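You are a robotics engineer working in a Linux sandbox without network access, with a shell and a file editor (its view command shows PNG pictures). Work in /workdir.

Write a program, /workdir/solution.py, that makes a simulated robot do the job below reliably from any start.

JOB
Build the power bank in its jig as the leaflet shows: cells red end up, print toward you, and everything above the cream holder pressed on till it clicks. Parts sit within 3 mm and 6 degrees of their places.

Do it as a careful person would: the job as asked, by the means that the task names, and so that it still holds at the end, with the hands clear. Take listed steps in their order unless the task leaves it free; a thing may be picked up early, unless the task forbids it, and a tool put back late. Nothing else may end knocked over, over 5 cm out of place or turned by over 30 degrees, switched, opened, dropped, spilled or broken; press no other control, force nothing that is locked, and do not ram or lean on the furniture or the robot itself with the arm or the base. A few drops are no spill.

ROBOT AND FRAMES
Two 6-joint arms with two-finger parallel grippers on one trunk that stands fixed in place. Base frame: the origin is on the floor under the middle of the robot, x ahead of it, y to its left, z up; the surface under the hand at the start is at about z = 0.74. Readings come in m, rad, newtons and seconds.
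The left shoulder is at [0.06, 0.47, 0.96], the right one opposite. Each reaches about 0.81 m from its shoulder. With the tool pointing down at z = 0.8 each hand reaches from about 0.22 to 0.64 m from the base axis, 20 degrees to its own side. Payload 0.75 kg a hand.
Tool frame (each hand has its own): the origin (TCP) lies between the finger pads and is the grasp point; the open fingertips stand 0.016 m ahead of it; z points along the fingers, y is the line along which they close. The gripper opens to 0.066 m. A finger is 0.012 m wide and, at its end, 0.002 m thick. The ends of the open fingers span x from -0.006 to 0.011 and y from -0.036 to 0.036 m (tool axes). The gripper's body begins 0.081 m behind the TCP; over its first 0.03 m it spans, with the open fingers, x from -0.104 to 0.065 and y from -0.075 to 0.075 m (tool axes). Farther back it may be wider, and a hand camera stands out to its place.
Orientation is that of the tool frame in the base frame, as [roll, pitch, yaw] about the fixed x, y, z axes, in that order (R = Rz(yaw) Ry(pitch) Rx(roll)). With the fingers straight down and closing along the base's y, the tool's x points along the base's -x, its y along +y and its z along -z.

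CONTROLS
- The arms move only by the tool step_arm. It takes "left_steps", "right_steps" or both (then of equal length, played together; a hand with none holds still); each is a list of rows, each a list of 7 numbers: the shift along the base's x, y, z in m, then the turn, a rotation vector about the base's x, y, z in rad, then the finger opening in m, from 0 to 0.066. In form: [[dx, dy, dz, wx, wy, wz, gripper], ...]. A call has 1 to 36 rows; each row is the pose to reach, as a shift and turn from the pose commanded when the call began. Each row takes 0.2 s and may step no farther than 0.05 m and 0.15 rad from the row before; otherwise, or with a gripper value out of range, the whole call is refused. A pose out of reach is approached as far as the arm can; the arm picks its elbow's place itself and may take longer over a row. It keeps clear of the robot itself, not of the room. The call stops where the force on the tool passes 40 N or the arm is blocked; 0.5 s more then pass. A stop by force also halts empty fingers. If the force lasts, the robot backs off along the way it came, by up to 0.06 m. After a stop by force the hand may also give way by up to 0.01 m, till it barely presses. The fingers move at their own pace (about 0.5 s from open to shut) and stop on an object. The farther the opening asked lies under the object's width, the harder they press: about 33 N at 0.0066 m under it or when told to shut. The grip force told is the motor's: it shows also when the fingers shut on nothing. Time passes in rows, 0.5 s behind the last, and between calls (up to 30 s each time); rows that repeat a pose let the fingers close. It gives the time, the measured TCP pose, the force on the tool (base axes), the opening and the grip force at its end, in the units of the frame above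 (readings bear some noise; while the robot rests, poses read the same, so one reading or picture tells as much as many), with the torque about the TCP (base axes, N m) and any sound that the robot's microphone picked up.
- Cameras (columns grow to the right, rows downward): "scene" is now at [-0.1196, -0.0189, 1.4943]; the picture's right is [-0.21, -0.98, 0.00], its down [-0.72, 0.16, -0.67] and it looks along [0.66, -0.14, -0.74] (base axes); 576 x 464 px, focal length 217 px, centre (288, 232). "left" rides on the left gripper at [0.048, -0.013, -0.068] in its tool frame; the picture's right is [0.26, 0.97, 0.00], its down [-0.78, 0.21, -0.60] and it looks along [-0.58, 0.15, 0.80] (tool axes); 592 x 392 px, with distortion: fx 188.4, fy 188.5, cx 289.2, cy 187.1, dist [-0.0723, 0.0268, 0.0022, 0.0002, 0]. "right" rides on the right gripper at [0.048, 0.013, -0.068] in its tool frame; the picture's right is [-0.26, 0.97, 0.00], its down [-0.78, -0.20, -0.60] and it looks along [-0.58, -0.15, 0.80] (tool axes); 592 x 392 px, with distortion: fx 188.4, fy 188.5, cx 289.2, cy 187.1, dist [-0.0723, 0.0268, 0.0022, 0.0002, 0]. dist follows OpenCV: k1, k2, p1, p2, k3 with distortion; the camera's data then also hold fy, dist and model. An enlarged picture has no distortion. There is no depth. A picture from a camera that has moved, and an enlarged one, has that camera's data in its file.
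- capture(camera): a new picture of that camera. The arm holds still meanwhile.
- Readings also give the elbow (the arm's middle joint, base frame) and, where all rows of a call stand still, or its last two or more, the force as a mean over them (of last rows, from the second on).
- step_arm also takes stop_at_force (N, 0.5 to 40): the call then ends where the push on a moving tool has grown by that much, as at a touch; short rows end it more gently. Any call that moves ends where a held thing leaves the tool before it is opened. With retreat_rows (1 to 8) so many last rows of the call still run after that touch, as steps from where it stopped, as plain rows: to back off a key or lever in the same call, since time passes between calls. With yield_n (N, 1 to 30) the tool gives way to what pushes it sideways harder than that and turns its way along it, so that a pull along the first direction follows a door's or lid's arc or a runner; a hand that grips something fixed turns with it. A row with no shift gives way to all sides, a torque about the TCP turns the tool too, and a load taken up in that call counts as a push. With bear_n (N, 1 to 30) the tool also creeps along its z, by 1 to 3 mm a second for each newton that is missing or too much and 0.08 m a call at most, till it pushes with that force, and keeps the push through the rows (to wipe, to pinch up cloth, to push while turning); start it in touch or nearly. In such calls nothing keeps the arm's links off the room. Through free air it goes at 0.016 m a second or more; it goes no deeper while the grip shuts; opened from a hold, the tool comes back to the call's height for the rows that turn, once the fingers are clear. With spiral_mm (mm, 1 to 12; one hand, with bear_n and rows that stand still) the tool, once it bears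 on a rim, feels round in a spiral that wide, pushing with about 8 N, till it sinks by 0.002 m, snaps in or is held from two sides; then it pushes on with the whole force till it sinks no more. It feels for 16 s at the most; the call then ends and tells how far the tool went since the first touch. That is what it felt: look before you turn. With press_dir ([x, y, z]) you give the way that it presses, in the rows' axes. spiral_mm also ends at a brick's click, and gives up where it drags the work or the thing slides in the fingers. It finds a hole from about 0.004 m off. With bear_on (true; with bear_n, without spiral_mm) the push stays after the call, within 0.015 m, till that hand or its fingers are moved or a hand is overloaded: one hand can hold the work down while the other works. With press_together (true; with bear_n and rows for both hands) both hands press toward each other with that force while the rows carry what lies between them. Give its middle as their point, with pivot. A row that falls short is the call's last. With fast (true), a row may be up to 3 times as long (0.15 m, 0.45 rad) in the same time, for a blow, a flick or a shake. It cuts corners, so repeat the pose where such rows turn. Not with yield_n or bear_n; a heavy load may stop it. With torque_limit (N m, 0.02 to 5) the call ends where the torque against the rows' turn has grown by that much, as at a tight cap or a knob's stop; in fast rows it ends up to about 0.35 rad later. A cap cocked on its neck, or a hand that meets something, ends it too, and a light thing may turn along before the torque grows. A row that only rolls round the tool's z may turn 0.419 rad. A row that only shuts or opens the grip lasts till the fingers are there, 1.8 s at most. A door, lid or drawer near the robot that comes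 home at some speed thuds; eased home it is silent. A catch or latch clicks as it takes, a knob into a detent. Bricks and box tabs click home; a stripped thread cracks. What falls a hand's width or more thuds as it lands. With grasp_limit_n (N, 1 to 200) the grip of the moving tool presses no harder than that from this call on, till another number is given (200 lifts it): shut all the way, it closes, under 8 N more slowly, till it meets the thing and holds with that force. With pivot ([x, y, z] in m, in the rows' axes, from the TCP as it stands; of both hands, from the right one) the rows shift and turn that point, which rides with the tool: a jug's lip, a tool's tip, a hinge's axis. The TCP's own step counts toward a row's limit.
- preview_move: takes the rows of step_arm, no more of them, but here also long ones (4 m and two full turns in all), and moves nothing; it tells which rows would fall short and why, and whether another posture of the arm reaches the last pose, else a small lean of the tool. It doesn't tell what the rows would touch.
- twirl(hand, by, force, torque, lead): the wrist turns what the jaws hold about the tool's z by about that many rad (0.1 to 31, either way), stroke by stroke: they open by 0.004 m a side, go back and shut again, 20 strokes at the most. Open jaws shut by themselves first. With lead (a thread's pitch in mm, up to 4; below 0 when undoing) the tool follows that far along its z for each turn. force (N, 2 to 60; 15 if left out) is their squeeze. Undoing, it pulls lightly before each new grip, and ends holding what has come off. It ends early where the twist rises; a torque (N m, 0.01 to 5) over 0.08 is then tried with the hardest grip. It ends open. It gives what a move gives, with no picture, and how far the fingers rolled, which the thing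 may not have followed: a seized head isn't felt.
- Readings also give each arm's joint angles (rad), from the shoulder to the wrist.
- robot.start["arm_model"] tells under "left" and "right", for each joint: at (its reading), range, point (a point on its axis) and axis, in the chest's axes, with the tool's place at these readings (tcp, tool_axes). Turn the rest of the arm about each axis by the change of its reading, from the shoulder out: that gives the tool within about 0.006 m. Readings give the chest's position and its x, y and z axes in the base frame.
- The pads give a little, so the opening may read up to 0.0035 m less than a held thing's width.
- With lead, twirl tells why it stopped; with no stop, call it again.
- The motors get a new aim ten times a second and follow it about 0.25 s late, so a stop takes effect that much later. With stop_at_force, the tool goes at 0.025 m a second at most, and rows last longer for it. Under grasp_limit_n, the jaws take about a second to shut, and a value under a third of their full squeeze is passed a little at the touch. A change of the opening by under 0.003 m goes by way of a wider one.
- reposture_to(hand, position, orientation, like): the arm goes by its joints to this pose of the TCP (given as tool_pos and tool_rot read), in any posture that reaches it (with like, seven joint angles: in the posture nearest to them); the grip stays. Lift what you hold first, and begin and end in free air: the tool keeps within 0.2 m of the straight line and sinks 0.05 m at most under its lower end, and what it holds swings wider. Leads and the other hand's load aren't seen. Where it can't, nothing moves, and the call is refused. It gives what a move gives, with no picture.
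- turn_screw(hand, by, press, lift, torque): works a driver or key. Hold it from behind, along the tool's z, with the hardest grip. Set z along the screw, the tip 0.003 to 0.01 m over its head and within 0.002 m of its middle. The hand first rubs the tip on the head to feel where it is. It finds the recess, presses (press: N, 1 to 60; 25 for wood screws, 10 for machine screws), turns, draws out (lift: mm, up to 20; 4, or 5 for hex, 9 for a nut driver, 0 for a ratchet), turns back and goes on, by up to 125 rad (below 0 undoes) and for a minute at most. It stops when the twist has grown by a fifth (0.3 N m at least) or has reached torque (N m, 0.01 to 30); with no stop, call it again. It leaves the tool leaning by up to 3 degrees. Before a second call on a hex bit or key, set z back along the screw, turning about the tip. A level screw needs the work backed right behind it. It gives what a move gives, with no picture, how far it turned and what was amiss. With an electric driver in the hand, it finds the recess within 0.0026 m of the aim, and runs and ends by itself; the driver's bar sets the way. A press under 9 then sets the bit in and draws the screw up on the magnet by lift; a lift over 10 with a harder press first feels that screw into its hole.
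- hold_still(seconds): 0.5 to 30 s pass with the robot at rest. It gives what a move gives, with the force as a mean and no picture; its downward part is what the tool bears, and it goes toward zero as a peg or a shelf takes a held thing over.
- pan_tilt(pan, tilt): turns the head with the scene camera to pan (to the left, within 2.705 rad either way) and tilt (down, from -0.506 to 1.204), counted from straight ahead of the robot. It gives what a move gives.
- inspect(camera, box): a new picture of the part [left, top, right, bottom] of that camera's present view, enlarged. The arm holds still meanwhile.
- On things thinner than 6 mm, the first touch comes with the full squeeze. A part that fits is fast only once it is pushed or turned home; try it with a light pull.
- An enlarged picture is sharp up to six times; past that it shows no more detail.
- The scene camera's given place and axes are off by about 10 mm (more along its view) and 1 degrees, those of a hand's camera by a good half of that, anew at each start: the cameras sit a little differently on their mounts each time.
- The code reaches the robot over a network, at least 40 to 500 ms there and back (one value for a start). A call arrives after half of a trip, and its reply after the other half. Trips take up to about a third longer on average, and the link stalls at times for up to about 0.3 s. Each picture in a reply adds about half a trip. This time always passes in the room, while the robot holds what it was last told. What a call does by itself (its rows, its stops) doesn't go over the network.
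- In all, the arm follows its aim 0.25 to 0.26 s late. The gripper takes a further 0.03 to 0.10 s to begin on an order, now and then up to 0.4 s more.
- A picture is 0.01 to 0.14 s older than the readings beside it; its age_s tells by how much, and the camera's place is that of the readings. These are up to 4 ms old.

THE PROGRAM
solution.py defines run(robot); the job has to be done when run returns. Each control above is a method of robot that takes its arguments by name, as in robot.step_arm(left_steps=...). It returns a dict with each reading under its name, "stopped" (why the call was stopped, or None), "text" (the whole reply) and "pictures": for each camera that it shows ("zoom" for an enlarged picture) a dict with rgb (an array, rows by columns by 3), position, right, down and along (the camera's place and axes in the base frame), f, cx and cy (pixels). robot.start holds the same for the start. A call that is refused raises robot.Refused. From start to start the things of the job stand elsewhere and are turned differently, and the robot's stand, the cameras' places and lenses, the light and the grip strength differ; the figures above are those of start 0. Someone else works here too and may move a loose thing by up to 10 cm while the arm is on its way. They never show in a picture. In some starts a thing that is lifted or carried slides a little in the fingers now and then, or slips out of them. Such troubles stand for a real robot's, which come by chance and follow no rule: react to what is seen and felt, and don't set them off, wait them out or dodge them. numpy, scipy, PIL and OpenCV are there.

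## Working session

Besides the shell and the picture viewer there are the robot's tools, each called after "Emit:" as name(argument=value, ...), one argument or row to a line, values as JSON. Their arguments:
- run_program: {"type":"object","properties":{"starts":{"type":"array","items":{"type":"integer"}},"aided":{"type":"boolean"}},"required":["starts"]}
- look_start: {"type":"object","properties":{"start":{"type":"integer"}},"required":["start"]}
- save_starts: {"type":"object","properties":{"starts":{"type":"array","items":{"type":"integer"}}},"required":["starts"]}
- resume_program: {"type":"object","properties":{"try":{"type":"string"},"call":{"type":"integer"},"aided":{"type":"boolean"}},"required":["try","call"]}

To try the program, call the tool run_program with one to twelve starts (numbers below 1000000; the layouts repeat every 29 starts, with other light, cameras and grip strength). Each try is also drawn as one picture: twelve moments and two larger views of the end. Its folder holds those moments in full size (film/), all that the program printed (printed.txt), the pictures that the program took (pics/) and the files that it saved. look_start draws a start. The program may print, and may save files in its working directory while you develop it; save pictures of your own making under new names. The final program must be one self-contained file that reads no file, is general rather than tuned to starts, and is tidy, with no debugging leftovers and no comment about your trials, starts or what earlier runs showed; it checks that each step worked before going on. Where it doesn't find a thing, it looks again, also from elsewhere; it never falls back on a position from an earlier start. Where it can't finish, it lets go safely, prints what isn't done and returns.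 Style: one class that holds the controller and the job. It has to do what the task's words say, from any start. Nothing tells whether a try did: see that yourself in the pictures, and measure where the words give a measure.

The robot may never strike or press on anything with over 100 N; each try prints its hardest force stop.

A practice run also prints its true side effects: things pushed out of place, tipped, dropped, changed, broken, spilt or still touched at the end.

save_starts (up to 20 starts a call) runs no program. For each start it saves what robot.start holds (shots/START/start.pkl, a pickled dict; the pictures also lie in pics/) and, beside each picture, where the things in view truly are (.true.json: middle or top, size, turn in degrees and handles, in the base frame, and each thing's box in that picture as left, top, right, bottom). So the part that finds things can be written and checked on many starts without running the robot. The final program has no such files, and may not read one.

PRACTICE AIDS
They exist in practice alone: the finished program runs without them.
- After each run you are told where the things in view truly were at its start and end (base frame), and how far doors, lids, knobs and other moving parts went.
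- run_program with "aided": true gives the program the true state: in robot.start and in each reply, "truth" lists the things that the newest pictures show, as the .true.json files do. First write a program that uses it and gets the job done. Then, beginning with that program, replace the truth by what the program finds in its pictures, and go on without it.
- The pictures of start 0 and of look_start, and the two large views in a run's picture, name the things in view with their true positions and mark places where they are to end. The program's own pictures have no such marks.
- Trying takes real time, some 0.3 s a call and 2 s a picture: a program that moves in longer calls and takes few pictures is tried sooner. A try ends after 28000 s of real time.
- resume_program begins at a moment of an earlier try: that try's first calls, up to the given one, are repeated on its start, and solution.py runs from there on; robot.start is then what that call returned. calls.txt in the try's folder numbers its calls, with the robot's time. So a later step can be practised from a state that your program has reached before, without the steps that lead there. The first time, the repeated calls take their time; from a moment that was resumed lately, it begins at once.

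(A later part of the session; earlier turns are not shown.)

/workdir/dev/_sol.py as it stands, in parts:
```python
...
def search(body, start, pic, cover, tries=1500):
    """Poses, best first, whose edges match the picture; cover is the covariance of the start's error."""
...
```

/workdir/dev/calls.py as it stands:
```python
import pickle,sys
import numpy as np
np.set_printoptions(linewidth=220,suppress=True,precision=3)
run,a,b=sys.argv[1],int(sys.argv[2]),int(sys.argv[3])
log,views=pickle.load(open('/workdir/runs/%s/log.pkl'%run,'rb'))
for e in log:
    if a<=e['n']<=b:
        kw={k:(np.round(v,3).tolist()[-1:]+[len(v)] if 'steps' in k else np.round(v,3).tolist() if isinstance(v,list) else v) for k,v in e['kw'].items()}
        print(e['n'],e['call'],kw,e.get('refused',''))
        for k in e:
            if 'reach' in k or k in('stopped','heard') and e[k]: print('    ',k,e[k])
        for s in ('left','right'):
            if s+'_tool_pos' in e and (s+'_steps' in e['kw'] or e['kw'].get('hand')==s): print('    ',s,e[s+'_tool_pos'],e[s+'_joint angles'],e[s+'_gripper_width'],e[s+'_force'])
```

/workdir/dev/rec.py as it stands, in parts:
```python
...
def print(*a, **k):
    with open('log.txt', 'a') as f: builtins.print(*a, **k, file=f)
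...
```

```bash
cd /workdir; awk '/^== shell/,/^== lid/' runs/036_start4/log.txt | cut -c1-190 | head -90
```

```text
== shell [0. 0. 4.] call 833 real 1420 owed 0
   examined shell 1.00 [-0.3 -0.2 -0.  -1.2  0.8  1.8] tilt 0
   contrast 0.751 842
  chart [0.8 4.6]
  pick 1.8 right [ -1.414 -36.5    77.586] 0.003
   846 far 0.72/155 [-3.  -0.1 -2.1] [-7. -1. -2.] sd [0.2 0.2 0.3] [2. 3. 2.]
   848 near 0.63/152 [ 0.1 -0.1  0.1] [-1. -0.  1.] sd [0.2 0.2 0.2] [2. 3. 2.]
   851 at  [ 0.7  0.1 -0.2] [-3. -1. -1.] 
   opening 2.5 for 3.0
   854 in hand 0.85/144 [ 0.5  0.2 -1.5] [-2. 12. -3.] sd [0.2 0.2 0.2] [2. 3. 2.]
  move right seat 2.6
   lowest 0.001 [0.3 0.6 1.6 1.7 2.4 2.9 3.4 4.4 5.4]
   858 stack right 0.48/430 [-0.8  0.5  0.7] [-1. -0. -1.] sd [0.5 0.4 0.8] [4. 5. 4.]
   858   thing 0.84/135 [ 0.1 -0.7 -0.4] [-10.  -0.   2.] sd [0.3 0.4 0.6] [5. 5. 4.]
   peck 863 [0. 0.] 7.0 [ 2.7 -2.2 72.9] [ 2.4 -2.1 57.4] [ 7. 11. -4.] [8.0, 2.3, 4.5]
  SOUND 864 heard pop, pop
   sunk [ 6.3  0.  52.4] [13. 30. -7.] [-13.1, -8.5, 13.2]
   865 stack right 0.32/366 [-0.4 -0.9  0.2] [ 1. -0. -1.] sd [0.5 0.4 0.9] [5. 5. 4.]
   865   thing 0.77/146 [ 0.7 -2.  -1. ] [-26.  -8.  -0.] sd [0.7 0.7 0.7] [5. 5. 5.]
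  SOUND 870 heard pop
   peck 870 [0. 0.] 16.1 [ 7.4  3.4 50.1] [12.4  2.8 50.3] [ 25.  60. -12.] [-18.5, -14.4, 25.2]
   872 stack right 0.32/340 [-1.8  1.   2.1] [ 0. -1. -2.] sd [0.5 0.4 0.8] [5. 5. 4.]
   872   thing 0.56/162 [ 4.9 -8.1 -4.7] [-112.  -58.   17.] sd [1.2 1.1 1.1] [6. 7. 6.]
   peck 877 [0. 0.] 13.7 [ 3.3  6.3 47. ] [13.6 -0.6 47.7] [ 22.  59. -30.] [-12.1, -12.2, 27.2]
  STOPPED 883 stopped in row 6 (right hand): the force on the tool passed its limit at 40 N (the readings are from after the stop); the commanded pose is now the measured one
Snag: the right arm was stopped.
   891 down  [-1.3  0.9 -2.3] [-2.  7. -3.] 
   examined shell 1.11 [    0.9     5.4    -1.3    -0.5     3.2 -3137.5] tilt 0
   contrast 0.011 902
  chart [0.8 4.6]
  pick 1.8 right [60.5    1.    77.268] 0.003
   907 far 0.73/198 [ 0.1 -1.   0.1] [ 3.  7. -3.] sd [0.3 0.3 0.3] [4. 3. 2.]
   909 near 0.78/188 [ 0.1 -0.5  0.3] [-6. -5.  3.] sd [0.2 0.2 0.2] [2. 2. 1.]
   911 at  [ 0.  -0.4 -0.6] [-2. -2. -2.] 
   opening 2.4 for 3.0
   914 in hand 0.74/191 [ 0.3 -0.7 -0.1] [ 2. -4. 10.] sd [0.2 0.2 0.2] [3. 2. 2.]
  move right seat 1.4
   lowest 0.0 [5.4 5.5 6.  6.  6.  6.9 7.2 7.2 7.2]
   918 stack right 0.59/660 [-1.5  1.3  0.4] [-2. -3. -3.] sd [0.5 0.3 0.6] [4. 4. 3.]
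   918   thing 0.77/159 [ 0.5  0.8 -0.5] [ 6. -2. -1.] sd [0.3 0.2 0.5] [4. 4. 3.]
   peck 921 [0. 0.] 0.9 [-2.3 -0.2 63.5] [ 0.1 -0.9 51.4] [ 3. -4.  4.] [2.3, 0.5, 3.0]
   sunk [-1.1 -0.9 29.5] [ 2. -5.  4.] [-0.1, 0.5, 1.9]
   923 stack right 0.67/660 [-0.   0.1  0.6] [-1. -0. -1.] sd [0.4 0.3 0.4] [4. 4. 2.]
   923   thing 0.78/150 [0.5 0.2 0.2] [-0. -4. -3.] sd [0.3 0.4 0.4] [5. 4. 3.]
   peck 928 [0. 0.] 3.3 [-4.   0.1 18. ] [-2.  -0.2  6.9] [-3. -8. -1.] [-10.2, -7.4, 0.2]
   sunk [-0.5  0.2 -1.1] [ 4. -4.  6.] [2.1, 2.6, 2.0]
   932 stack right 0.72/721 [ 0.4 -0.8  0.1] [ 1.  2. -2.] sd [0.4 0.3 0.4] [3. 3. 2.]
   932   thing 0.81/162 [-0.   0.5 -0.6] [ 2. -1.  4.] sd [0.4 0.4 0.4] [6. 4. 3.]
   seated 0.81 [-0.   0.5 -0.6  2.  -1.3  4.4]
   937 stack right 0.56/277 [ 0.1 -0.3  1.1] [-1.  1.  0.] sd [0.2 0.7 0.1] [4. 3. 5.]
   press shell [  0. -36.  92.] tilt 57 roll 0
   alight 940 1.0 [-0.4  1.   2.2] [-1.1  1.4  0.6]
    F 2.0 [-0.1 -1.3 -1.7] [-0.4, -2.1, 3.5]
    F 4.0 [ 0.3 -1.8 -2.7] [-2.2, -4.2, 6.1]
    F 6.0 [ 0.4 -2.  -3. ] [-1.3, -3.9, 8.5]
    F 8.0 [ 0.4 -2.8 -4.1] [0.1, -1.8, 10.4]
    F 10.0 [ 0.4 -2.5 -4.2] [4.9, 3.4, 13.3]
    F 12.0 [ 0.1 -3.6 -4.5] [3.5, 0.6, 14.5]
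   952 stack right 0.71/488 [-0.2 -1.  -0.4] [1. 1. 2.] sd [0.2 0.4 0.1] [4. 2. 3.]
   press shell [ 0. 36. 92.] tilt 57 roll 0
   alight 956 0.4 [-0.5  0.5  4.5] [-2.1  0.1  1.1]
    F 2.0 [ 1.4 -2.6 -6.3] [-7.1, -7.2, 3.8]
    F 4.0 [  1.3  -3.8 -10.7] [-5.5, -4.8, 5.1]
    F 6.0 [  0.   -6.5 -15.7] [-8.0, -7.8, 6.6]
  SOUND 960 heard snap
    F 8.0 [ -0.1  -6.6 -16.4] [-4.4, -4.9, 7.7]
    F 10.0 [ -0.7  -6.4 -16.7] [2.5, 1.0, 9.1]
    F 12.0 [ -0.7  -6.7 -16.6] [8.0, 6.4, 10.0]
   969 stack right 0.16/385 [ 0.8  1.6 -2. ] [-0. -1. -1.] sd [0.8 0.5 0.3] [4. 3. 4.]
   press display [24.  0. 91.] tilt 57 roll 0
   alight 975 0.5 [-0.3  0.7  2.9] [-1.4  1.6  1.8]
    F 1.7 [ 1.6  0.7 -2.2] [-2.0, -1.0, 6.1]
    F 3.5 [ 6.2  2.3 -3.8] [0.1, -1.2, 3.5]
    F 5.2 [ 8.1  2.6 -5.5] [-3.1, -1.6, 9.1]
    F 6.9 [ 8.2  2.6 -5.7] [-1.3, -1.3, 10.5]
    F 8.7 [ 8.5  2.8 -6. ] [-3.0, -1.7, 12.9]
    F 10.4 [ 8.4  2.8 -6.2] [2.1, 1.1, 12.2]
   987 stack right 0.66/263 [-0.6 -0.1  1.4] [-1. -3.  1.] sd [0.4 0.4 0.1] [4. 2. 3.]
   press board [ 3.  0. 89.] tilt 57 roll 0
   alight 996 1.0 [0.5 0.7 3.5] [1.4 1.2 0.6]
    F 2.0 [ 0.6 -0.5 -2.2] [-3.9, -2.3, 4.2]
  SOUND 998 heard snap
    F 4.0 [ 0.6 -0.5 -3.1] [1.3, 2.9, 4.0]
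    F 6.0 [ 0.6 -0.8 -3.1] [-2.8, -0.1, 5.6]
    F 8.0 [ 0.6 -0.6 -3.3] [3.1, 2.4, 9.4]
    F 10.0 [ 0.9 -0.6 -3.6] [-1.9, 1.4, 10.3]
    F 12.0 [ 0.8 -0.5 -3.7] [10.2, 7.8, 12.0]
   1008 stack right 0.71/303 [ 0.1 -0.  -0.8] [ 0.  5. -7.] sd [0.7 0.4 0.2] [4. 2. 2.]
   press rail [26. 22. 78.] tilt 49 roll 0
   alight 1012 0.9 [0.3 1.  3.3] [0.1 0.3 0.3]
```

```bash
cd /workdir/dev; cat tr.py | head -30; ./py tr.py 036_start4 shell,board,holder,rail,display 856 866 | cut -c1-200 | head -60; ./py calls.py 036_start4 855 866 | cut -c1-250
```

```text
"""tr.py run name n0 n1 : truth of things named so (mm, X = -y - 65, Y = x - 622.5, z-748)"""
import pickle,sys,numpy as np
L,V=pickle.load(open('/workdir/runs/%s/log.pkl'%sys.argv[1],'rb'))
last=None
for e in L:
    if int(sys.argv[3])<=e['n']<=int(sys.argv[4]) and 'truth' in e:
        s=' | '.join('%g %g %g y%g t%g'%(round(-t['centre'][1]*1e3-65),round(t['centre'][0]*1e3-623),round(t['centre'][2]*1e3-748),t['yaw'],t['tilt']) for t in e['truth'] if any(k in t['name'] for k in sys.argv[2].split(',')))
        if s!=last: print(e['n'],e['call'][:7],s)
        last=s
856 repostu 0 1 64 y90 t0 | 0 23 68 y89 t0 | 0 -21 68 y90 t0 | 0 1 79 y-90 t0 | 24 0 84 y-88 t0 | -2 -5 155 y-89 t1
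857 step_ar 0 1 64 y90 t0 | 0 23 68 y89 t0 | 0 -21 68 y90 t0 | 0 1 79 y-90 t0 | 24 0 84 y-88 t0 | 0 -4 117 y-90 t1
858 inspect 0 1 64 y90 t0 | 0 23 68 y89 t0 | 0 -21 68 y90 t0 | 0 1 79 y-90 t0 | 24 0 84 y-88 t0 | 0 -3 117 y-90 t1
859 step_ar 0 1 64 y90 t0 | 0 23 68 y89 t0 | 0 -21 68 y90 t0 | 0 1 79 y-90 t0 | 24 0 84 y-88 t0 | 1 -2 112 y-90 t1
860 step_ar 0 1 64 y90 t0 | 0 23 68 y89 t0 | 0 -21 68 y90 t0 | 0 1 79 y-90 t0 | 24 0 84 y-88 t0 | 2 -1 113 y-90 t1
862 step_ar 0 1 64 y90 t0 | 0 23 68 y89 t0 | 0 -21 68 y90 t0 | 0 1 79 y-90 t0 | 24 0 84 y-88 t0 | 1 3 122 y-90 t1
863 step_ar -1 1 65 y90 t1 | 0 23 68 y89 t0 | 0 -21 68 y90 t0 | 0 1 79 y-90 t0 | 24 0 84 y-88 t0 | 1 4 107 y-91 t1
864 step_ar -1 0 65 y90 t11 | 0 22 67 y90 t2 | 0 -21 68 y90 t0 | 0 -3 79 y-90 t11 | 24 -4 84 y-87 t11 | -1 4 101 y-91 t1
865 inspect -1 0 65 y90 t11 | -1 22 67 y90 t2 | 0 -21 68 y90 t0 | 0 -3 79 y-90 t11 | 24 -4 84 y-87 t11 | -1 4 101 y-91 t1
866 step_ar -1 0 65 y90 t15 | -1 22 68 y90 t10 | -1 -21 68 y90 t0 | -1 -3 79 y-90 t15 | 23 -5 84 y-87 t15 | -3 4 100 y-90 t1
855 reposture_to {'hand': 'right', 'position': [0.576, -0.166, 1.03], 'orientation': [2.787, -0.783, 1.918], 'like': [0.305, 0.606, 0.0, 0.996, 0.801, 1.224, 1.516]} 
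     right [0.5732, -0.1645, 1.0] [0.309, 0.648, 0.0, 1.012, 0.798, 1.23, 1.508] 0.0025 [-1.2, 0.9, -3.8]
856 reposture_to {'hand': 'right', 'position': [0.59, -0.072, 0.967], 'orientation': [3.019, -0.83, 1.644], 'like': [0.452, 0.914, 0.0, 0.643, 0.754, 1.187, 1.855]} 
     right [0.5847, -0.0716, 0.9493] [0.456, 0.923, 0.0, 0.67, 0.75, 1.189, 1.847] 0.0025 [-15.8, -8.3, -2.4]
857 step_arm {'right_steps': [[0.002, -0.004, -0.043, -0.007, 0.013, -0.007, 0.0], 7]} 
     right [0.5869, -0.0749, 0.9108] [0.45, 0.948, 0.0, 0.752, 0.78, 1.117, 1.773] 0.0025 [-2.6, -2.0, 0.0]
858 inspect {'camera': 'right', 'box': [80, 0, 592, 339]} 
859 step_arm {'right_steps': [[0.002, -0.001, 0.014, 0.012, -0.039, -0.007, 0.0], 2]} 
     right [0.5879, -0.0762, 0.9052] [0.45, 0.937, 0.0, 0.791, 0.789, 1.082, 1.745] 0.0025 [15.9, 8.8, -3.2]
860 step_arm {'right_steps': [[0.002, 0.0, 0.003, 0.002, -0.01, -0.004, 0.0], 2]} 
     right [0.5885, -0.0768, 0.9065] [0.449, 0.935, 0.0, 0.789, 0.784, 1.084, 1.749] 0.0025 [2.9, 1.7, -4.3]
861 step_arm {'right_steps': [[-0.004, 0.005, -0.018, -0.009, 0.029, 0.008, 0.0], 2]} 
     right [0.5887, -0.0766, 0.9056] [0.449, 0.939, 0.0, 0.785, 0.785, 1.084, 1.751] 0.0025 [-13.6, -6.6, -0.7]
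862 step_arm {'right_steps': [[0.001, -0.0, 0.019, 0.008, -0.028, 0.001, 0.0], 2]} 
     right [0.5926, -0.0755, 0.9148] [0.449, 0.939, 0.0, 0.759, 0.778, 1.087, 1.759] 0.0025 [11.1, 6.1, -0.8]
863 step_arm {'right_steps': [[0.001, -0.001, -0.035, -0.015, 0.033, 0.002, 0.0], 9]} 
     right [0.5933, -0.0763, 0.8993] [0.445, 0.956, 0.0, 0.778, 0.799, 1.065, 1.733] 0.0025 [8.0, 2.3, 4.5]
864 step_arm {'right_steps': [[0.001, 0.001, -0.022, -0.002, -0.0, -0.002, 0.0], 12]} 
     heard pop, pop
     right [0.5949, -0.0742, 0.8938] [0.445, 0.965, 0.0, 0.789, 0.826, 1.042, 1.707] 0.0027 [-13.1, -8.5, 13.2]
865 inspect {'camera': 'right', 'box': [79, 0, 592, 340]} 
866 step_arm {'right_steps': [[-0.003, -0.002, -0.008, 0.004, -0.026, -0.003, 0.0], 9]} 
     right [0.5941, -0.0734, 0.8912] [0.449, 0.937, 0.0, 0.862, 0.864, 0.979, 1.644] 0.0027 [4.9, -0.2, 14.4]
```

```bash
cd /workdir/dev; ./py tr.py 036_start14 lid 918 985 | cut -c1-150 | head -70; for k in 1 4 6 12 13 15 16 18; do echo "--- $k"; awk '/^== lid/,/^== button/' ../runs/036_start$k/log.txt | grep "peck\|sunk\|seated\|pick\|SOUND" | cut -c1-150; done
```

```text
918 step_ar -1 0 114 y-90 t3
919 inspect -1 0 113 y-90 t3
920 step_ar 2 -1 108 y-90 t3
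921 step_ar 2 2 103 y-90 t2
922 step_ar 2 1 113 y-90 t2
924 step_ar 3 -1 108 y-90 t2
925 step_ar 3 -1 109 y-90 t2
926 step_ar 3 0 110 y-90 t3
927 step_ar 3 -2 106 y-90 t2
928 step_ar 2 2 104 y-90 t2
929 step_ar 2 1 113 y-90 t1
930 step_ar 2 -1 109 y-90 t2
931 step_ar 0 0 103 y-90 t2
932 step_ar 0 -1 113 y-90 t1
933 repostu 1 -1 113 y-90 t1
937 step_ar 2 -1 107 y-90 t3
938 step_ar -1 0 102 y-90 t4
939 step_ar -2 -1 114 y-90 t3
940 step_ar 0 -1 108 y-90 t3
941 step_ar 3 -1 108 y-90 t3
942 step_ar 2 0 110 y-90 t3
943 step_ar 2 -1 108 y-90 t3
944 step_ar -1 0 102 y-90 t4
945 step_ar -1 -1 112 y-90 t3
946 step_ar 3 -1 108 y-90 t3
947 step_ar 2 -2 108 y-90 t3
948 step_ar -1 1 101 y-90 t3
949 step_ar 0 -1 110 y-90 t2
950 inspect 0 0 111 y-90 t2
951 inspect 0 0 112 y-90 t2
952 step_ar 1 -2 107 y-90 t3
954 step_ar 1 -2 108 y-90 t3
955 step_ar 2 -1 109 y-90 t3
956 step_ar 0 1 102 y-90 t3
957 step_ar 0 -1 110 y-90 t2
958 step_ar 2 -2 107 y-90 t2
959 step_ar 2 -1 109 y-90 t2
960 step_ar 1 0 102 y-90 t1
961 step_ar 2 -1 108 y-90 t3
962 step_ar 4 0 108 y-90 t2
963 step_ar 3 -1 108 y-90 t2
964 step_ar 3 -1 110 y-90 t2
965 step_ar 2 -1 110 y-90 t2
966 step_ar 2 1 102 y-90 t1
967 step_ar 2 0 110 y-90 t3
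968 inspect 2 1 112 y-90 t3
969 inspect 2 1 112 y-90 t2
970 step_ar 2 0 110 y-90 t3
971 step_ar -1 1 102 y-90 t4
972 step_ar 0 0 109 y-90 t3
973 step_ar 0 2 110 y-90 t3
974 step_ar 1 1 108 y-90 t3
975 step_ar -1 3 102 y-90 t4
976 step_ar 0 2 111 y-90 t3
977 step_ar 2 -2 108 y-90 t3
979 step_ar 0 -2 110 y-90 t3
980 step_ar -1 -1 102 y-90 t4
981 step_ar 0 -1 112 y-90 t3
982 step_ar 0 -1 113 y-90 t3
983 repostu 0 0 114 y-90 t3
984 step_ar 0 -1 132 y-90 t3
985 step_ar -1 -1 150 y-90 t2
--- 1
  pick 3.3 right [ 0.    19.907 15.293] 0.055
   peck 875 [0. 0.] 0.3 [-1.9 -0.1  9.5] [ 0.7 -1.7  2.1] [ -9. -10.  -5.] [13.2, 12.0, -0.7]
   sunk [ 0.  -1.1  1.6] [ 3.  1. -2.] [1.6, 1.4, -2.2]
   seated 0.68 [  0.2   0.1   1.5 -23.2   4.4  -2.2]
  SOUND 897 heard snap
   seated 0.63 [ 0.1 -0.4  0.4 -9.9  1.7 -6.9]
--- 4
  pick 2.6 right [-0.    19.907 15.293] 0.055
  SOUND 1108 heard snap
   peck 1108 [0. 0.] 1.5 [-1.6 -0.5 12.1] [ 0.7 -1.9  3.6] [ -2. -21.   4.] [10.2, 9.2, 2.0]
   peck 1114 [0. 0.] 0.9 [-1.3 -0.3  8.9] [0.5 0.9 0.9] [ -8. -10.  -2.] [11.9, 10.9, -1.4]
   sunk [0.5 0.8 0.8] [-1. -3. -1.] [12.5, 12.4, -2.4]
   seated 0.73 [  0.   -0.2   0.9 -23.5   5.1   3. ]
  SOUND 1129 heard snap
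--- 6
  pick 4.1 right [-0.    19.907 15.293] 0.055
   peck 991 [0. 0.] 0.7 [-2.2 -0.1  9.9] [-0.1 -1.   1.6] [-10. -12.  -4.] [11.5, 11.4, 0.1]
   sunk [-0.1 -1.1  1.6] [ 1. -4.  0.] [12.6, 12.5, -0.9]
   seated 0.75 [  0.3  -0.1   1.3 -15.7   2.9   1.2]
  SOUND 1015 heard snap
   seated 0.73 [ 0.1 -0.2  0.1 -2.5  1.5  0.4]
--- 12
  pick 9.1 right [-0.  19.2 14. ] 0.011
  pick 5.8 right [ 0.    19.907 15.293] 0.055
   peck 878 [0. 0.] 0.7 [-2.2 -0.2 10.2] [ 0.6 -0.7  0.8] [-5. -8. -1.] [12.5, 12.6, -1.9]
   sunk [ 0.7 -0.4  1.1] [ 2. -2.  1.] [12.5, 11.9, -1.9]
   seated 0.78 [  0.1   0.    0.9 -17.5   7.1   0.9]
  SOUND 898 heard snap
   seated 0.66 [ -0.   -0.    0.5 -15.8  -0.5  -3.7]
--- 13
  pick 6.5 right [ 0.    19.907 15.293] 0.055
   peck 815 [0. 0.] 0.3 [-1.7 -0.   9.1] [ 0.4 -0.7  0.3] [-10. -10.  -3.] [11.7, 12.6, -1.5]
   sunk [ 0.6 -0.7  0.4] [-1. -3. -1.] [12.1, 13.2, -2.1]
   seated 0.76 [ -0.   -0.2   1.1 -18.3  10.7   0.5]
  SOUND 834 heard snap
   seated 0.68 [ 0.4  0.4 -0.1 14.5 34.3 12.5]
--- 15
  pick 9.2 right [-0.    19.907 15.293] 0.055
  pick 6.2 right [ 0.    19.907 15.293] 0.055
   peck 1030 [0. 0.] 1.0 [-2.6  0.1  9.4] [ 0.7  0.9 -0.5] [-7. -7.  4.] [11.9, 12.8, -1.9]
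   seated 0.78 [ -0.   -0.4   1.1 -18.7   6.1   7.2]
  SOUND 1048 heard snap
   seated 0.74 [-0.1 -0.3  0.4 -3.6 -0.9 -5.6]
--- 16
  pick 12.6 right [ 0.    18.7   15.134] 0.055
  pick 9.1 right [ 0.    19.459 15.034] 0.055
  pick 5.7 right [ 0.    19.907 15.293] 0.055
   peck 886 [0. 0.] 0.8 [-1.7  0.2  7.9] [0.6 0.5 3.2] [-7. -8.  1.] [13.1, 11.6, -0.8]
   peck 893 [ 0.  -0.2] 1.0 [-1.7  0.4 10.6] [0.5 0.3 1. ] [ -8. -12.   1.] [13.5, 12.1, -2.2]
   sunk [0.9 0.3 1.5] [ 5. -2.  5.] [12.2, 11.7, -2.7]
   seated 0.79 [  0.   -0.3   1.2 -13.2   0.1   3.7]
  SOUND 915 heard snap
   seated 0.77 [ 0.4 -0.3  0.1 -6.4  2.7  0.3]
--- 18
  pick 5.6 right [-0.    19.907 15.293] 0.055
   peck 862 [0. 0.] 2.4 [-3.4 -0.6  7.4] [0.5 0.5 1.9] [-7. -8.  3.] [10.8, 11.2, 1.4]
   sunk [0.5 0.5 2.2] [ 7. -2.  4.] [13.3, 12.1, -1.0]
   seated 0.72 [-0.1  0.1  1.8 -9.7 -1.  -2.5]
  SOUND 882 heard snap
   seated 0.66 [ 0.3 -0.4  0.3 -4.5 -4.8 -4.6]
```

```bash
cd /workdir; cat > /tmp/pk.py <<'E'
import re,glob,collections,numpy as np
D=collections.defaultdict(list)
for f in sorted(glob.glob('/workdir/runs/036_start*/log.txt')):
    part=None; L=open(f).read().split('\n')
    for i,l in enumerate(L):
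        if l.startswith('== '): part=l.split()[1]
        m=re.match(r'\s+peck (\d+) \[.*?\] ([\d.]+) \[(.*?)\] \[(.*?)\]',l)
        if m:
            j=i+1
            while not re.match(r'\s+(peck|seated|jab)|Snag|==',L[j]): j+=1
            ok='seated' in L[j]
            D[part].append((float(m[2]),ok,[float(x) for x in m[3].split()],f.split('start')[1][:2],m[1]))
for p,v in D.items():
    ms=np.array([x[0] for x in v]); ok=np.array([x[1] for x in v])
    print(p,len(v),'ok %.2f'%ok.mean(),'miss pct',np.percentile(ms,[50,75,90,100]).round(1),'ok by miss',[(lo,hi,int(((ms>=lo)&(ms<hi)).sum()),int(ok[(ms>=lo)&(ms<hi)].sum())) for lo,hi in((0,1),(1,1.5),(1.5,2.5),(2.5,99))])
    print('   ',[(x[3],x[4],x[0],x[2]) for x in v if x[0]>2.5])
E
dev/py /tmp/pk.py; grep -h -B12 -A3 "STOPPED" runs/036_start0/log.txt | cut -c1-170 | head -60
```

```text
cell 116 ok 0.83 miss pct [ 1.   1.8  2.9 13. ] ok by miss [(0, 1, 56, 50), (1, 1.5, 22, 20), (1.5, 2.5, 22, 18), (2.5, 99, 16, 8)]
    [('0/', '462', 3.7, [-4.6, 0.6, 20.0]), ('13', '110', 2.9, [-3.4, 1.7, 22.3]), ('14', '404', 3.4, [0.3, 1.3, 26.7]), ('15', '491', 6.3, [-0.6, -4.8, 25.5]), ('15', '499', 6.0, [-2.0, -4.8, 23.0]), ('15', '506', 4.6, [-1.4, -3.6, 23.4]), ('15', '519', 5.0, [-0.8, -3.8, 22.7]), ('15', '525', 3.9, [0.5, -2.0, 24.9]), ('15', '532', 3.4, [-2.0, -2.7, 22.8]), ('15', '540', 3.5, [-0.9, -2.6, 24.4]), ('15', '547', 2.9, [-0.8, -2.0, 24.4]), ('15', '563', 13.0, [-4.8, 9.8, 18.1]), ('17', '156', 3.0, [-4.0, 0.3, 19.2])]
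holder 14 ok 0.79 miss pct [1.6 2.  2.5 3.1] ok by miss [(0, 1, 2, 1), (1, 1.5, 4, 3), (1.5, 2.5, 6, 5), (2.5, 99, 2, 2)]
    [('1/', '484', 3.1, [-2.7, -0.7, 16.9]), ('4/', '556', 2.6, [1.0, 1.3, 17.8])]
rail 23 ok 0.91 miss pct [0.9 2.2 3.6 3.9] ok by miss [(0, 1, 13, 12), (1, 1.5, 2, 1), (1.5, 2.5, 3, 3), (2.5, 99, 5, 5)]
    [('14', '624', 3.7, [-3.6, 0.1, 4.7]), ('4/', '684', 3.1, [-0.3, 0.6, 18.9]), ('6/', '593', 3.9, [-3.6, -0.7, 4.4]), ('6/', '665', 3.7, [-2.9, 1.6, 4.2])]
board 12 ok 0.75 miss pct [0.8 0.9 1.2 1.6] ok by miss [(0, 1, 9, 6), (1, 1.5, 2, 2), (1.5, 2.5, 1, 1), (2.5, 99, 0, 0)]
    []
display 9 ok 1.00 miss pct [1.  1.3 2.4 2.6] ok by miss [(0, 1, 4, 4), (1, 1.5, 3, 3), (1.5, 2.5, 1, 1), (2.5, 99, 1, 1)]
    [('16', '726', 2.6, [-0.0, 0.9, 13.4])]
shell 24 ok 0.38 miss pct [ 1.8  3.3  6.1 16.1] ok by miss [(0, 1, 6, 3), (1, 1.5, 4, 2), (1.5, 2.5, 5, 1), (2.5, 99, 9, 3)]
    [('13', '765', 3.4, [-4.1, -0.4, 60.2]), ('14', '856', 3.8, [-4.6, -0.6, 61.8]), ('16', '801', 4.0, [-4.7, 0.2, 60.0]), ('4/', '863', 7.0, [2.7, -2.2, 72.9]), ('4/', '870', 16.1, [7.4, 3.4, 50.1]), ('4/', '877', 13.7, [3.3, 6.3, 47.0]), ('4/', '928', 3.3, [-4.0, 0.1, 18.0])]
lid 31 ok 0.29 miss pct [0.9 1.  1.4 2.4] ok by miss [(0, 1, 19, 5), (1, 1.5, 9, 2), (1.5, 2.5, 3, 2), (2.5, 99, 0, 0)]
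    []
button 24 ok 0.62 miss pct [0.8 1.1 2.3 4.1] ok by miss [(0, 1, 16, 12), (1, 1.5, 4, 0), (1.5, 2.5, 2, 1), (2.5, 99, 2, 2)]
    [('1/', '925', 4.1, [-4.9, 0.4, 10.9]), ('6/', '1076', 2.8, [0.1, 0.5, 16.8])]
   97 stack right 0.76/71 [ 1.2 -0.  -0.7] [-0.  2. -3.] sd [0.2 0.1 0.4] [3. 4. 3.]
   97   thing 0.94/72 [ 0.4 -0.1  0.3] [ 8. 12.  0.] sd [0.5 0.3 0.8] [ 4.  8. 28.]
   seated 0.94 [ 0.4 -0.1  1.   8.3 11.7  0.3]
== cell [-13.  22.   4.] call 97 real 264 owed 0
   examined cell 1.41 [  0.6  -1.5   2.3  -0.3  -4.4 104.8] tilt 1
  chart [1.8 4.8]
  pick 5.0 left [ 2.51   1.449 56.224] 0.0185
   112 far 0.88/32 [-0.4 -1.2 -2.3] [  5. -39.  -1.] sd [1.1 1.  0.2] [19. 21. 40.]
   114 near 0.87/31 [ 0.1 -0.1 -0.1] [ 2. -1. -0.] sd [0.8 0.7 0.2] [14. 16. 40.]
   116 at  [-0.  -0.7  0.3] [-2.  1. -0.] 
   opening 17.0 for 18.5
Snag: the cell slipped out of the fingers.
  STOPPED 119 stopped in row 1 (left hand): the held thing left the tool; the commanded pose is now the measured one
Snag: the right arm was stopped.
     scene teal 0.48 [-360. -140.   10.] 1.11 cell
     scene teal 0.08 [-387. -107.   10.] 1.33 cell
   examined cell 1.26 [  0.2  -1.6   2.  -10.7  -1.9  20.7] tilt 0
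  chart [1.8 4.8]
  pick 5.0 left [ 2.51   1.449 56.224] 0.0185
   137 far 0.91/30 [-0.4 -0.9 -2.6] [  7. -20.  -0.] sd [1.1 1.  0.2] [19. 20. 40.]
   139 near 0.82/31 [0.  0.3 0.5] [7. 0. 4.] sd [0.8 0.8 0.2] [16. 16. 40.]
   141 at  [-0.1  0.3  0.6] [ 2. -5.  1.] 
   opening 16.8 for 18.5
  STOPPED 143 stopped in row 7 (left hand): the held thing left the tool; the commanded pose is now the measured one
Snag: the cell slipped out of the fingers.
     scene teal 0.37 [-312. -166.   10.] 0.97 cell
   doubt cell 0.97 [-301. -188.   11.] cell 1.23
```

```bash
cd /workdir; cat > /tmp/pj.py <<'E'
import re,glob,pickle,numpy as np
for f in sorted(glob.glob('/workdir/runs/036_start*/log.txt')):
    L=open(f).read().split('\n'); k=f.split('start')[1].split('/')[0]
    part=None; port=None
    for i,l in enumerate(L):
        if l.startswith('== '): part=l.split()[1]; port=l[8:22]
        if l.startswith('   jab'):
            j=i
            while 'alight' not in L[j]: j-=1
            Fs=[re.match(r'\s+F ([\d.]+) \[(.*?)\]',x) for x in L[j:i]]
            Fs=['%s:%s'%(m[1],m[2].split()[2]) for m in Fs if m]
            snd=[x.split('heard')[1] for x in L[j-1:i] if 'SOUND' in x]
            pk=[x for x in L[:j] if x.startswith('  pick')][-1]
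            lw=[x for x in L[:j] if x.startswith('   lowest')][-1].split()[1]
            nx=[]
            for x in L[i+1:]:
                if x.startswith('==') or x.startswith('Snag'): nx.append(x[:30]); break
                if 'seated' in x: nx.append('S%s'%(re.search(r'\[(.*)\]',x)[1].split()[2]))
                if 'SOUND' in x: nx.append(x.split('heard')[1].strip())
                if x.startswith('   press'): nx.append('P'+x.split()[1][:2]+x.split()[2].strip('['))
            print(k,port.split()[0:2],'w',pk.split()[-1],'low',lw[:6],L[j].split(']',1)[1],' '.join(Fs),snd,L[i][7:].split(']')[0]+']',' '.join(nx[:12]))
E
dev/py /tmp/pj.py
```

```text
1 ['[', '3.'] w 0.016 low 0.0  [-0.7  0.2  0.7] 2.0:-1.9 4.0:-2.2 6.0:-2.3 8.0:-2.6 10.0:-5.7 [' snap'] 1118 [-1.4 -0.8  0.1] S0.8 Ppl Pbu42. snap pop Pli-4. Pli Psh Pdi24. == plug [-37.   0.  84.] call 
1 ['[-37.', '0.'] w 0.016 low 0.001  [-2.3  1.2  2.9] 1.1:-0.4 2.3:-2.1 3.4:-2.6 4.5:-3.4 5.6:-5.5 [' snap', ' snap', ' pop'] 1280 [ 1.7 -1.   3.6] S3.5 Ppl-37. snap S1.4 == plug [-17.   0.  84.] call 
1 ['[-17.', '0.'] w 0.0047 low 0.004  [-1.2  0.6  2.6] 2.0:-3.1 4.0:-5.7 [' snap'] 1401 [ 0.  -0.3  1.9] pop S3.1 Ppl-17. snap S1.1 == EXTRA button 55 call 1421
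13 ['[', '3.'] w 0.016 low 0.0  [-2.   1.5  4.9] 2.0:-0.1 4.0:-0.2 6.0:-0.5 8.0:-0.6 10.0:-1.4 12.0:-1.7 [] 959 [1.4 1.2 8.5] S2.2 S0.6 Snag: the plug is not in its s
13 ['[', '3.'] w 0.016 low 0.0  [ 1.3 -1.3 -0.1] 2.0:-5.7 [] 998 [-3.3  0.  -0.7] S-1.1 Ppl S-1. Ppl S-1.1 Ppl S-1.1 Ppl Pbu42. pop Pli-4. Pli
13 ['[-37.', '0.'] w 0.016 low 0.0  [-1.   1.8  1.9] 1.1:-1.5 2.3:-3.4 3.4:-5.1 4.5:-5.4 5.6:-5.6 6.8:-5.6 [' snap', ' snap'] 1232 [0.  0.4 1.2] S0.8 Ppl-37. Ppl Pbu42. pop Pli-4. Pli Psh Pdi24. == plug [-17.   0.  84.] call 
13 ['[-17.', '0.'] w 0.016 low 0.004  [-1.4  1.4  0.9] 2.0:-1.1 4.0:-1.5 6.0:-2.4 [' snap'] 1396 [0.5 0.8 2.9] S2.9 Ppl-15. snap S1.1 Ppl-17. Ppl-37. Ppl Pbu42. pop Pli-4. Pli Psh
14 ['[', '3.'] w 0.016 low 0.0  [-1.5  1.1  3.3] 2.0:-2.7 4.0:-3.1 6.0:-3.6 8.0:-3.3 10.0:-7.2 [' snap'] 1327 [-0.3 -0.1  1.2] S1.2 == plug [-37.   0.  84.] call 
14 ['[-37.', '0.'] w 0.016 low 0.0  [-0.1  0.6  3.3] 1.1:-2. 2.3:-3.4 3.4:-4.7 4.5:-6.1 5.6:-7.5 [' snap'] 1372 [-0.5 -0.5  0.3] S0.8 == plug [-17.   0.  84.] call 
14 ['[-17.', '0.'] w 0.016 low 0.004  [-0.   0.7  0.4] 2.0:-1.8 [] 1411 [ 0.5 -0.   3.6] S4.5 S4.3 Ppl-19. S3.1 S3.5 Snag: the plug is not in its s
15 ['[', '3.'] w 0.016 low 0.0  [-0.   0.4  1. ] 2.0:-2. 4.0:-4. 6.0:-4.8 [' snap'] 1158 [-1.  -1.4  0.9] S1.1 == plug [-37.   0.  84.] call 
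15 ['[-37.', '0.'] w 0.016 low 0.0  [-1.6  0.4  4.3] 1.1:-1.6 2.3:-3.4 3.4:-5. 4.5:-5. 5.6:-6.5 6.8:-8.5 [' snap'] 1236 [-0.1  0.8  0.7] S0.8 == plug [-17.   0.  84.] call 
15 ['[-17.', '0.'] w 0.009000000000000001 low 0.003  [-0.2  0.6  1.1] 2.0:-0.6 4.0:-3.9 [] 1308 [-0.8 -0.9  1.9] S2.7 Ppl-16. snap S1.2 == EXTRA button 55 call 1329
16 ['[', '3.'] w 0.016 low 0.0  [-0.3  0.2  0.7] 2.0:-0.2 4.0:-2.2 6.0:-4.4 [' snap'] 1013 [-0.7 -1.4  0.9] S0.9 == plug [-37.   0.  84.] call 
16 ['[-37.', '0.'] w 0.016 low 0.0  [-1.4  0.4  1.1] 1.1:-0.7 2.3:-1.7 3.4:-5. [' snap'] 1059 [0.4 0.3 0.9] S0.5 == plug [-17.   0.  84.] call 
16 ['[-17.', '0.'] w 0.016 low 0.004  [0.4 0.  2.6] 2.0:-1.1 4.0:-2.7 6.0:-3.8 [] 1108 [-1.9  1.2  3.5] S4.6 S4.1 Ppl-18. S2.5 S2.1 Snag: the plug is not in its s
18 ['[', '3.'] w 0.016 low 0.0  [-1.3  0.6  0.7] 2.0:-0.9 4.0:-1.6 6.0:-1.6 8.0:-5.9 [' snap', ' pop'] 998 [ 0.3 -0.3  0.7] S2. Ppl snap S0.3 == plug [-37.   0.  84.] call 
18 ['[-37.', '0.'] w 0.016 low 0.0  [-0.6  0.8  0.4] 1.1:-4.9 [' snap'] 1054 [0.7 0.2 0.6] S1.4 == plug [-17.   0.  84.] call 
18 ['[-17.', '0.'] w 0.009000000000000001 low 0.0005  [-0.9 -0.   0.6] 2.0:-1. 4.0:-1.8 6.0:-2. 8.0:-2.6 10.0:-2.8 12.0:-2.8 [] 1097 [-0.9 -0.3  3.6] S2.9 Ppl-16. S1.6 Ppl-15. snap S1.2 == EXTRA plug 55 call 1135
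4 ['[', '3.'] w 0.016 low 0.0  [-1.5  0.1  0.6] 2.0:-1.1 4.0:-4.2 6.0:-4.7 8.0:-4.9 10.0:-4.9 12.0:-5.1 [' pop'] 1236 [-1.  -0.5  1.4] S1. Ppl snap snap == plug [-37.   0.  84.] call 
4 ['[-37.', '0.'] w 0.016 low 0.002  [-2.1  0.8  2.5] 1.1:-2. 2.3:-2.8 3.4:-3. 4.5:-3.1 5.6:-3.2 6.8:-3.2 [] 1299 [1.4 1.4 4.3] S3.4 Ppl-36. S3. S2.2 Snag: the plug is not in its s
4 ['[-37.', '0.'] w 0.016 low 0.0  [1.5 0.9 0.4] 1.1:-0.5 2.3:-0.6 3.4:-0.6 4.5:-1.5 5.6:-1.9 6.8:-2.6 [] 1376 [-1.2 -1.   3. ] S3.6 Ppl-34. S1.1 Ppl-34. snap S0.4 == plug [-17.   0.  84.] call 
4 ['[-17.', '0.'] w 0.009000000000000001 low 0.001  [-1.   0.2 -2.1] 2.0:-0.9 4.0:-1.9 [] 1461 [0.2 0.5 1. ] S1.6 Ppl-17. snap S0.2 == EXTRA plug 55 call 1481
6 ['[', '3.'] w 0.016 low 0.0  [-1.1  0.5  1.9] 2.0:-0.8 4.0:-1.9 6.0:-5.6 [' snap'] 1129 [-1.  -0.6  1.5] S1.6 == plug [-37.   0.  84.] call 
6 ['[-37.', '0.'] w 0.016 low 0.0  [-0.9  1.7 -1.4] 1.1:-0.1 2.3:-2.8 [' snap'] 1168 [ 1.4 -1.   0.6] S1. == plug [-17.   0.  84.] call 
6 ['[-17.', '0.'] w 0.016 low 0.004  [0.8 0.6 0.5] 2.0:0.3 4.0:-0.9 6.0:-2.1 [' snap'] 1214 [-1.7  1.   1.1] pop, pop S2.4 Ppl-17. snap S0.5 Ppl-17. Ppl-37. Ppl Pbu42. pop Pli-4. Pli
```

```bash
cd /workdir; for k in 1 4 6 13 14 15 16 18; do echo "--- $k"; awk '/^== button/,/^== plug/' runs/036_start$k/log.txt | grep "peck\|sunk\|seated\|pick\|SOUND\|press\| F \|Snag\|==" | sed -e 's/  */ /g' -e 's/^ F \([0-9.]*\) \[ *[-0-9.]* *[-0-9.]* *\([-0-9.]*\) *\].*/F\1:\2/' -e 's/^ peck [0-9]* \[[^]]*\] \([0-9.]*\) \[[^]]*\] \(\[[^]]*\]\).*/peck\2/' -e 's/^ sunk \(\[[^]]*\]\).*/sunk\1/' -e 's/ SOUND \([0-9]*\) heard/<\1>/' -e 's/ pick .* \([0-9.]*\)$/pick w\1/' | tr '\n' ' ' | cut -c1-1700; echo; done
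```

```text
--- 1
== button [42. 0. 85.] call 900 real 1570 owed 0 pick w0.01 peck[0.2 0.9 4.5] sunk[0.4 0.9 4.7]  seated 0.82 [ 0.1 0.5 3.8 -12. 3.2 0. ]  press button [ 42. 1. 103.] tilt 25 roll 0 F1.0:-0.6 F2.0:-2.1 F3.0:-2.3 F4.0:-2.4 F5.0:-2.5 F6.0:-2.9  seated 0.76 [0. 0. 2.1 2.2 0.2 0.1]  press button [ 42. -0. 101.] tilt 33 roll 0 F1.1:-0.2 F2.3:-0.3 F3.4:-0.6 F4.6:-1. F5.7:-1.5 F6.9:-4.2  seated 0.65 [ 0.2 -0.1 -0.9 2.7 1. 0.6]  press button [42. -0. 98.] tilt 33 roll 0 F1.5:-0.9 F3.0:-1.3 F4.5:-1.5 F6.0:-1.6 F7.4:-1.8 F8.9:-1.9  seated 0.74 [ 0.4 0.1 -1.1 -4.6 11.9 -0.2]  press button [42. 0. 99.] tilt 33 roll 0 F1.0:0.2 F2.0:-0.6 F3.0:-0.6 F4.0:-0.8 F5.0:-0.9 F6.0:-0.9  press lid [-4. -9. 95.] tilt 33 roll 0 F3.0:-0.1 F6.0:-0.3 F9.0:-0.3 F12.0:-0.6 F15.0:-0.9 F18.0:-1.  press lid [ 0. 19. 108.] tilt 41 roll 0 F3.0:-0.3 F6.0:-0.4 F9.0:-0.6 F12.0:-0.6 F15.0:-0.8 F18.0:-0.9  press shell [ 0. -36. 92.] tilt 25 roll 0 F2.0:0. F4.0:-0. F6.0:-0.1 F8.0:-0.4 F10.0:-0.4 F12.0:-0.5  press display [24. 0. 91.] tilt 33 roll 0 F1.7:-0.4 F3.5:-0.9 F5.2:-1.2 F6.9:-1.4 F8.7:-1.5 F10.4:-1.6  press board [ 3. 0. 89.] tilt 33 roll 0 F2.0:-0. F4.0:-0.1 F6.0:-0.1 F8.0:-0.2 F10.0:-0.4 F12.0:-0.5 == plug [ 3. 0. 84.] call 1085 real 1810 owed 1 

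--- 4
== button [42. 0. 85.] call 1143 real 1914 owed 0 pick w0.01 peck[ 1.2 -0.1 4. ] sunk[1.3 0.1 4.1]  seated 0.97 [-0.2 -0.3 2.7 6.5 -1.5 0. ]  press button [ 42. -0. 102.] tilt 57 roll 0 F1.0:-1.7 F2.0:-1.9 F3.0:-2. F4.0:-2.2 F5.0:-2.2 <1188> snap F6.0:-3.3  seated 0.67 [-0.3 -0. -1.1 3. -3.7 0.4] == plug [ 3. 0. 84.] call 1191 real 1996 owed 0 

--- 6
== button [42. 0. 85.] call 1019 real 1674 owed 0 pick w0.01 pick w0.01 pick w0.01 peck[0.7 0. 9.5] peck[ 0.9 -0.5 4.9]  seated 0.89 [ 0.1 -0. 3.3 0.5 6.4 0. ]  press button [ 42. -0. 103.] tilt 57 roll 0 F1.0:-0.1 F2.0:-0.6 F3.0:-0.5 F4.0:-0.6 <1091> snap F5.0:-2.2  seated 0.70 [-0.2 -0.2 0.3 6.8 -2.1 -0. ] == plug [ 3. 0. 84.] call 1094 real 1773 owed 0 

--- 13
== button [42. 0. 85.] call 837 real 1420 owed 0 pick w0.01 pick w0.01 peck[-0.1 -0.1 3.7]  seated 0.97 [ 0.1 0.3 3.4 -6.6 7.1 0. ]  press button [ 42. 0. 103.] tilt 33 roll 0 F1.0:0.9 F2.0:-1.4 F3.0:-1.1 F4.0:-1.5 F5.0:-1.5 F6.0:-2.2  seated 0.90 [-0. -0.1 1.5 11.1 6.4 0.6]  press button [ 42. -0. 101.] tilt 33 roll 0 F1.1:-0.2 F2.3:-0.5 F3.4:-0.7 <917> snap F4.6:-1.6  seated 0.90 [-0.2 -0.1 0.2 12.5 0.3 0.1] == plug [ 3. 0. 84.] call 920 real 1534 owed 0 

--- 14
== button [42. 0. 85.] call 1068 real 1672 owed 0 pick w0.01 Snag: the button slipped out of the fingers. pick w0.01 Snag: the fingers missed the button. pick w0.014 pick w0.01 peck[-0.5 0.1 5.6] sunk[-0.9 -0.1 6.3]  seated 0.98 [ -0.2 -0.3 5.6 -14.2 6.1 0.1]  press button [ 42. -0. 105.] tilt 33 roll 0 F1.0:0.1 F2.0:-1. F3.0:-0.9 F4.0:-1.1 F5.0:-1.7 F6.0:-1.7  seated 0.94 [ -0.8 0.2 6. -128.4 326.2 5.5]  seated 0.84 [ -0.8 0.1 5.7 -165.1 306.3 12.7] Snag: the button is not in its seat. pick w0.01 pick w0.01 pick w0.01 peck[ 2. -1.3 8.6] peck[ 2. -0.7 8.6] peck[ 1.2 -0. 5. ] sunk[1.6 0.1 5. ]  seated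 0.87 [-0.2 -0.4 1.2 2.2 -3.6 0. ]  press button [ 42. -0. 100.] tilt 33 roll 0 F1.0:0. F2.0:0. F3.0:-0.1 F4.0:-0.2 F5.0:-0.4 <1288> snap F6.0:-1.4  seated 0.83 [-0.1 -0.2 -0.2 6.5 -0.4 -0.3] == plug [ 3. 0. 84.] call 1291 real 2003 owed 0 

--- 15
== button [42. 0. 85.] call 1052 real 1854 owed 0 pick w0.01 pick w0.01 peck[1.7 0.5 8.8] peck[ 1.2 -0.3 4.5] sunk[ 0.8 -0.7 5.7]  seated 0.97 [ 0.1 -0. 4. 0.9 5.6 0. ]  press button [ 42. -0. 103.] tilt 57 roll 0 F1.0:-2.1 F2.0:-2.2 F3.0:-2.3 F4.0:-2.4 F5.0:-2.6 <1122> snap F6.0:-3.4  seated 0.74 [ 0. -0.1 0.2 9.2 4.9 -0.4] == plug [ 3. 0. 84.] call 1125 real 1972 owed 0 

--- 16
== button [42. 0. 85.] call 918 real 1483 owed 0 pick w0.01 pick w0.01 peck[ 0.8 -0.3 5.4] sunk[ 0.6 -0.4 5.5]  seated 0.95 [ 0. 0.8 2.4 -13.7 2.8 -1.3]  press button [ 42. 1. 102.] tilt 33 roll 0 F1.0:-0.1 F2.0:-0.2 F3.0:-0.8 F4.0:-0.8 F5.0:-1. <980> snap F6.0:-1.6  seated 0.86 [-0. 0.1 0.4 4.7 1.9 0.2] == plug [ 3. 0. 84.] call 983 real 1572 owed 0 

--- 18
== button [42. 0. 85.] call 885 real 1643 owed 0 pick w0.01 pick w0.01 peck[2.4 0.2 9.3] peck[1.7 0.8 9.2] peck[1. 0.6 4.3] sunk[1.2 0.1 4.4]  seated 0.89 [ -0.5 1. 5.6 -29.6 -8.4 -1.2]  press button [ 41. 1. 105.] tilt 33 roll 0 F1.0:-1.9 F2.0:-2.1 F3.0:-4.1 <957> snap F4.0:-4.9  seated 0.90 [-0.3 -0.2 -0.3 17.2 -0.3 -0.2] == plug [ 3. 0. 84.] call 960 real 1753 owed 0 
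```

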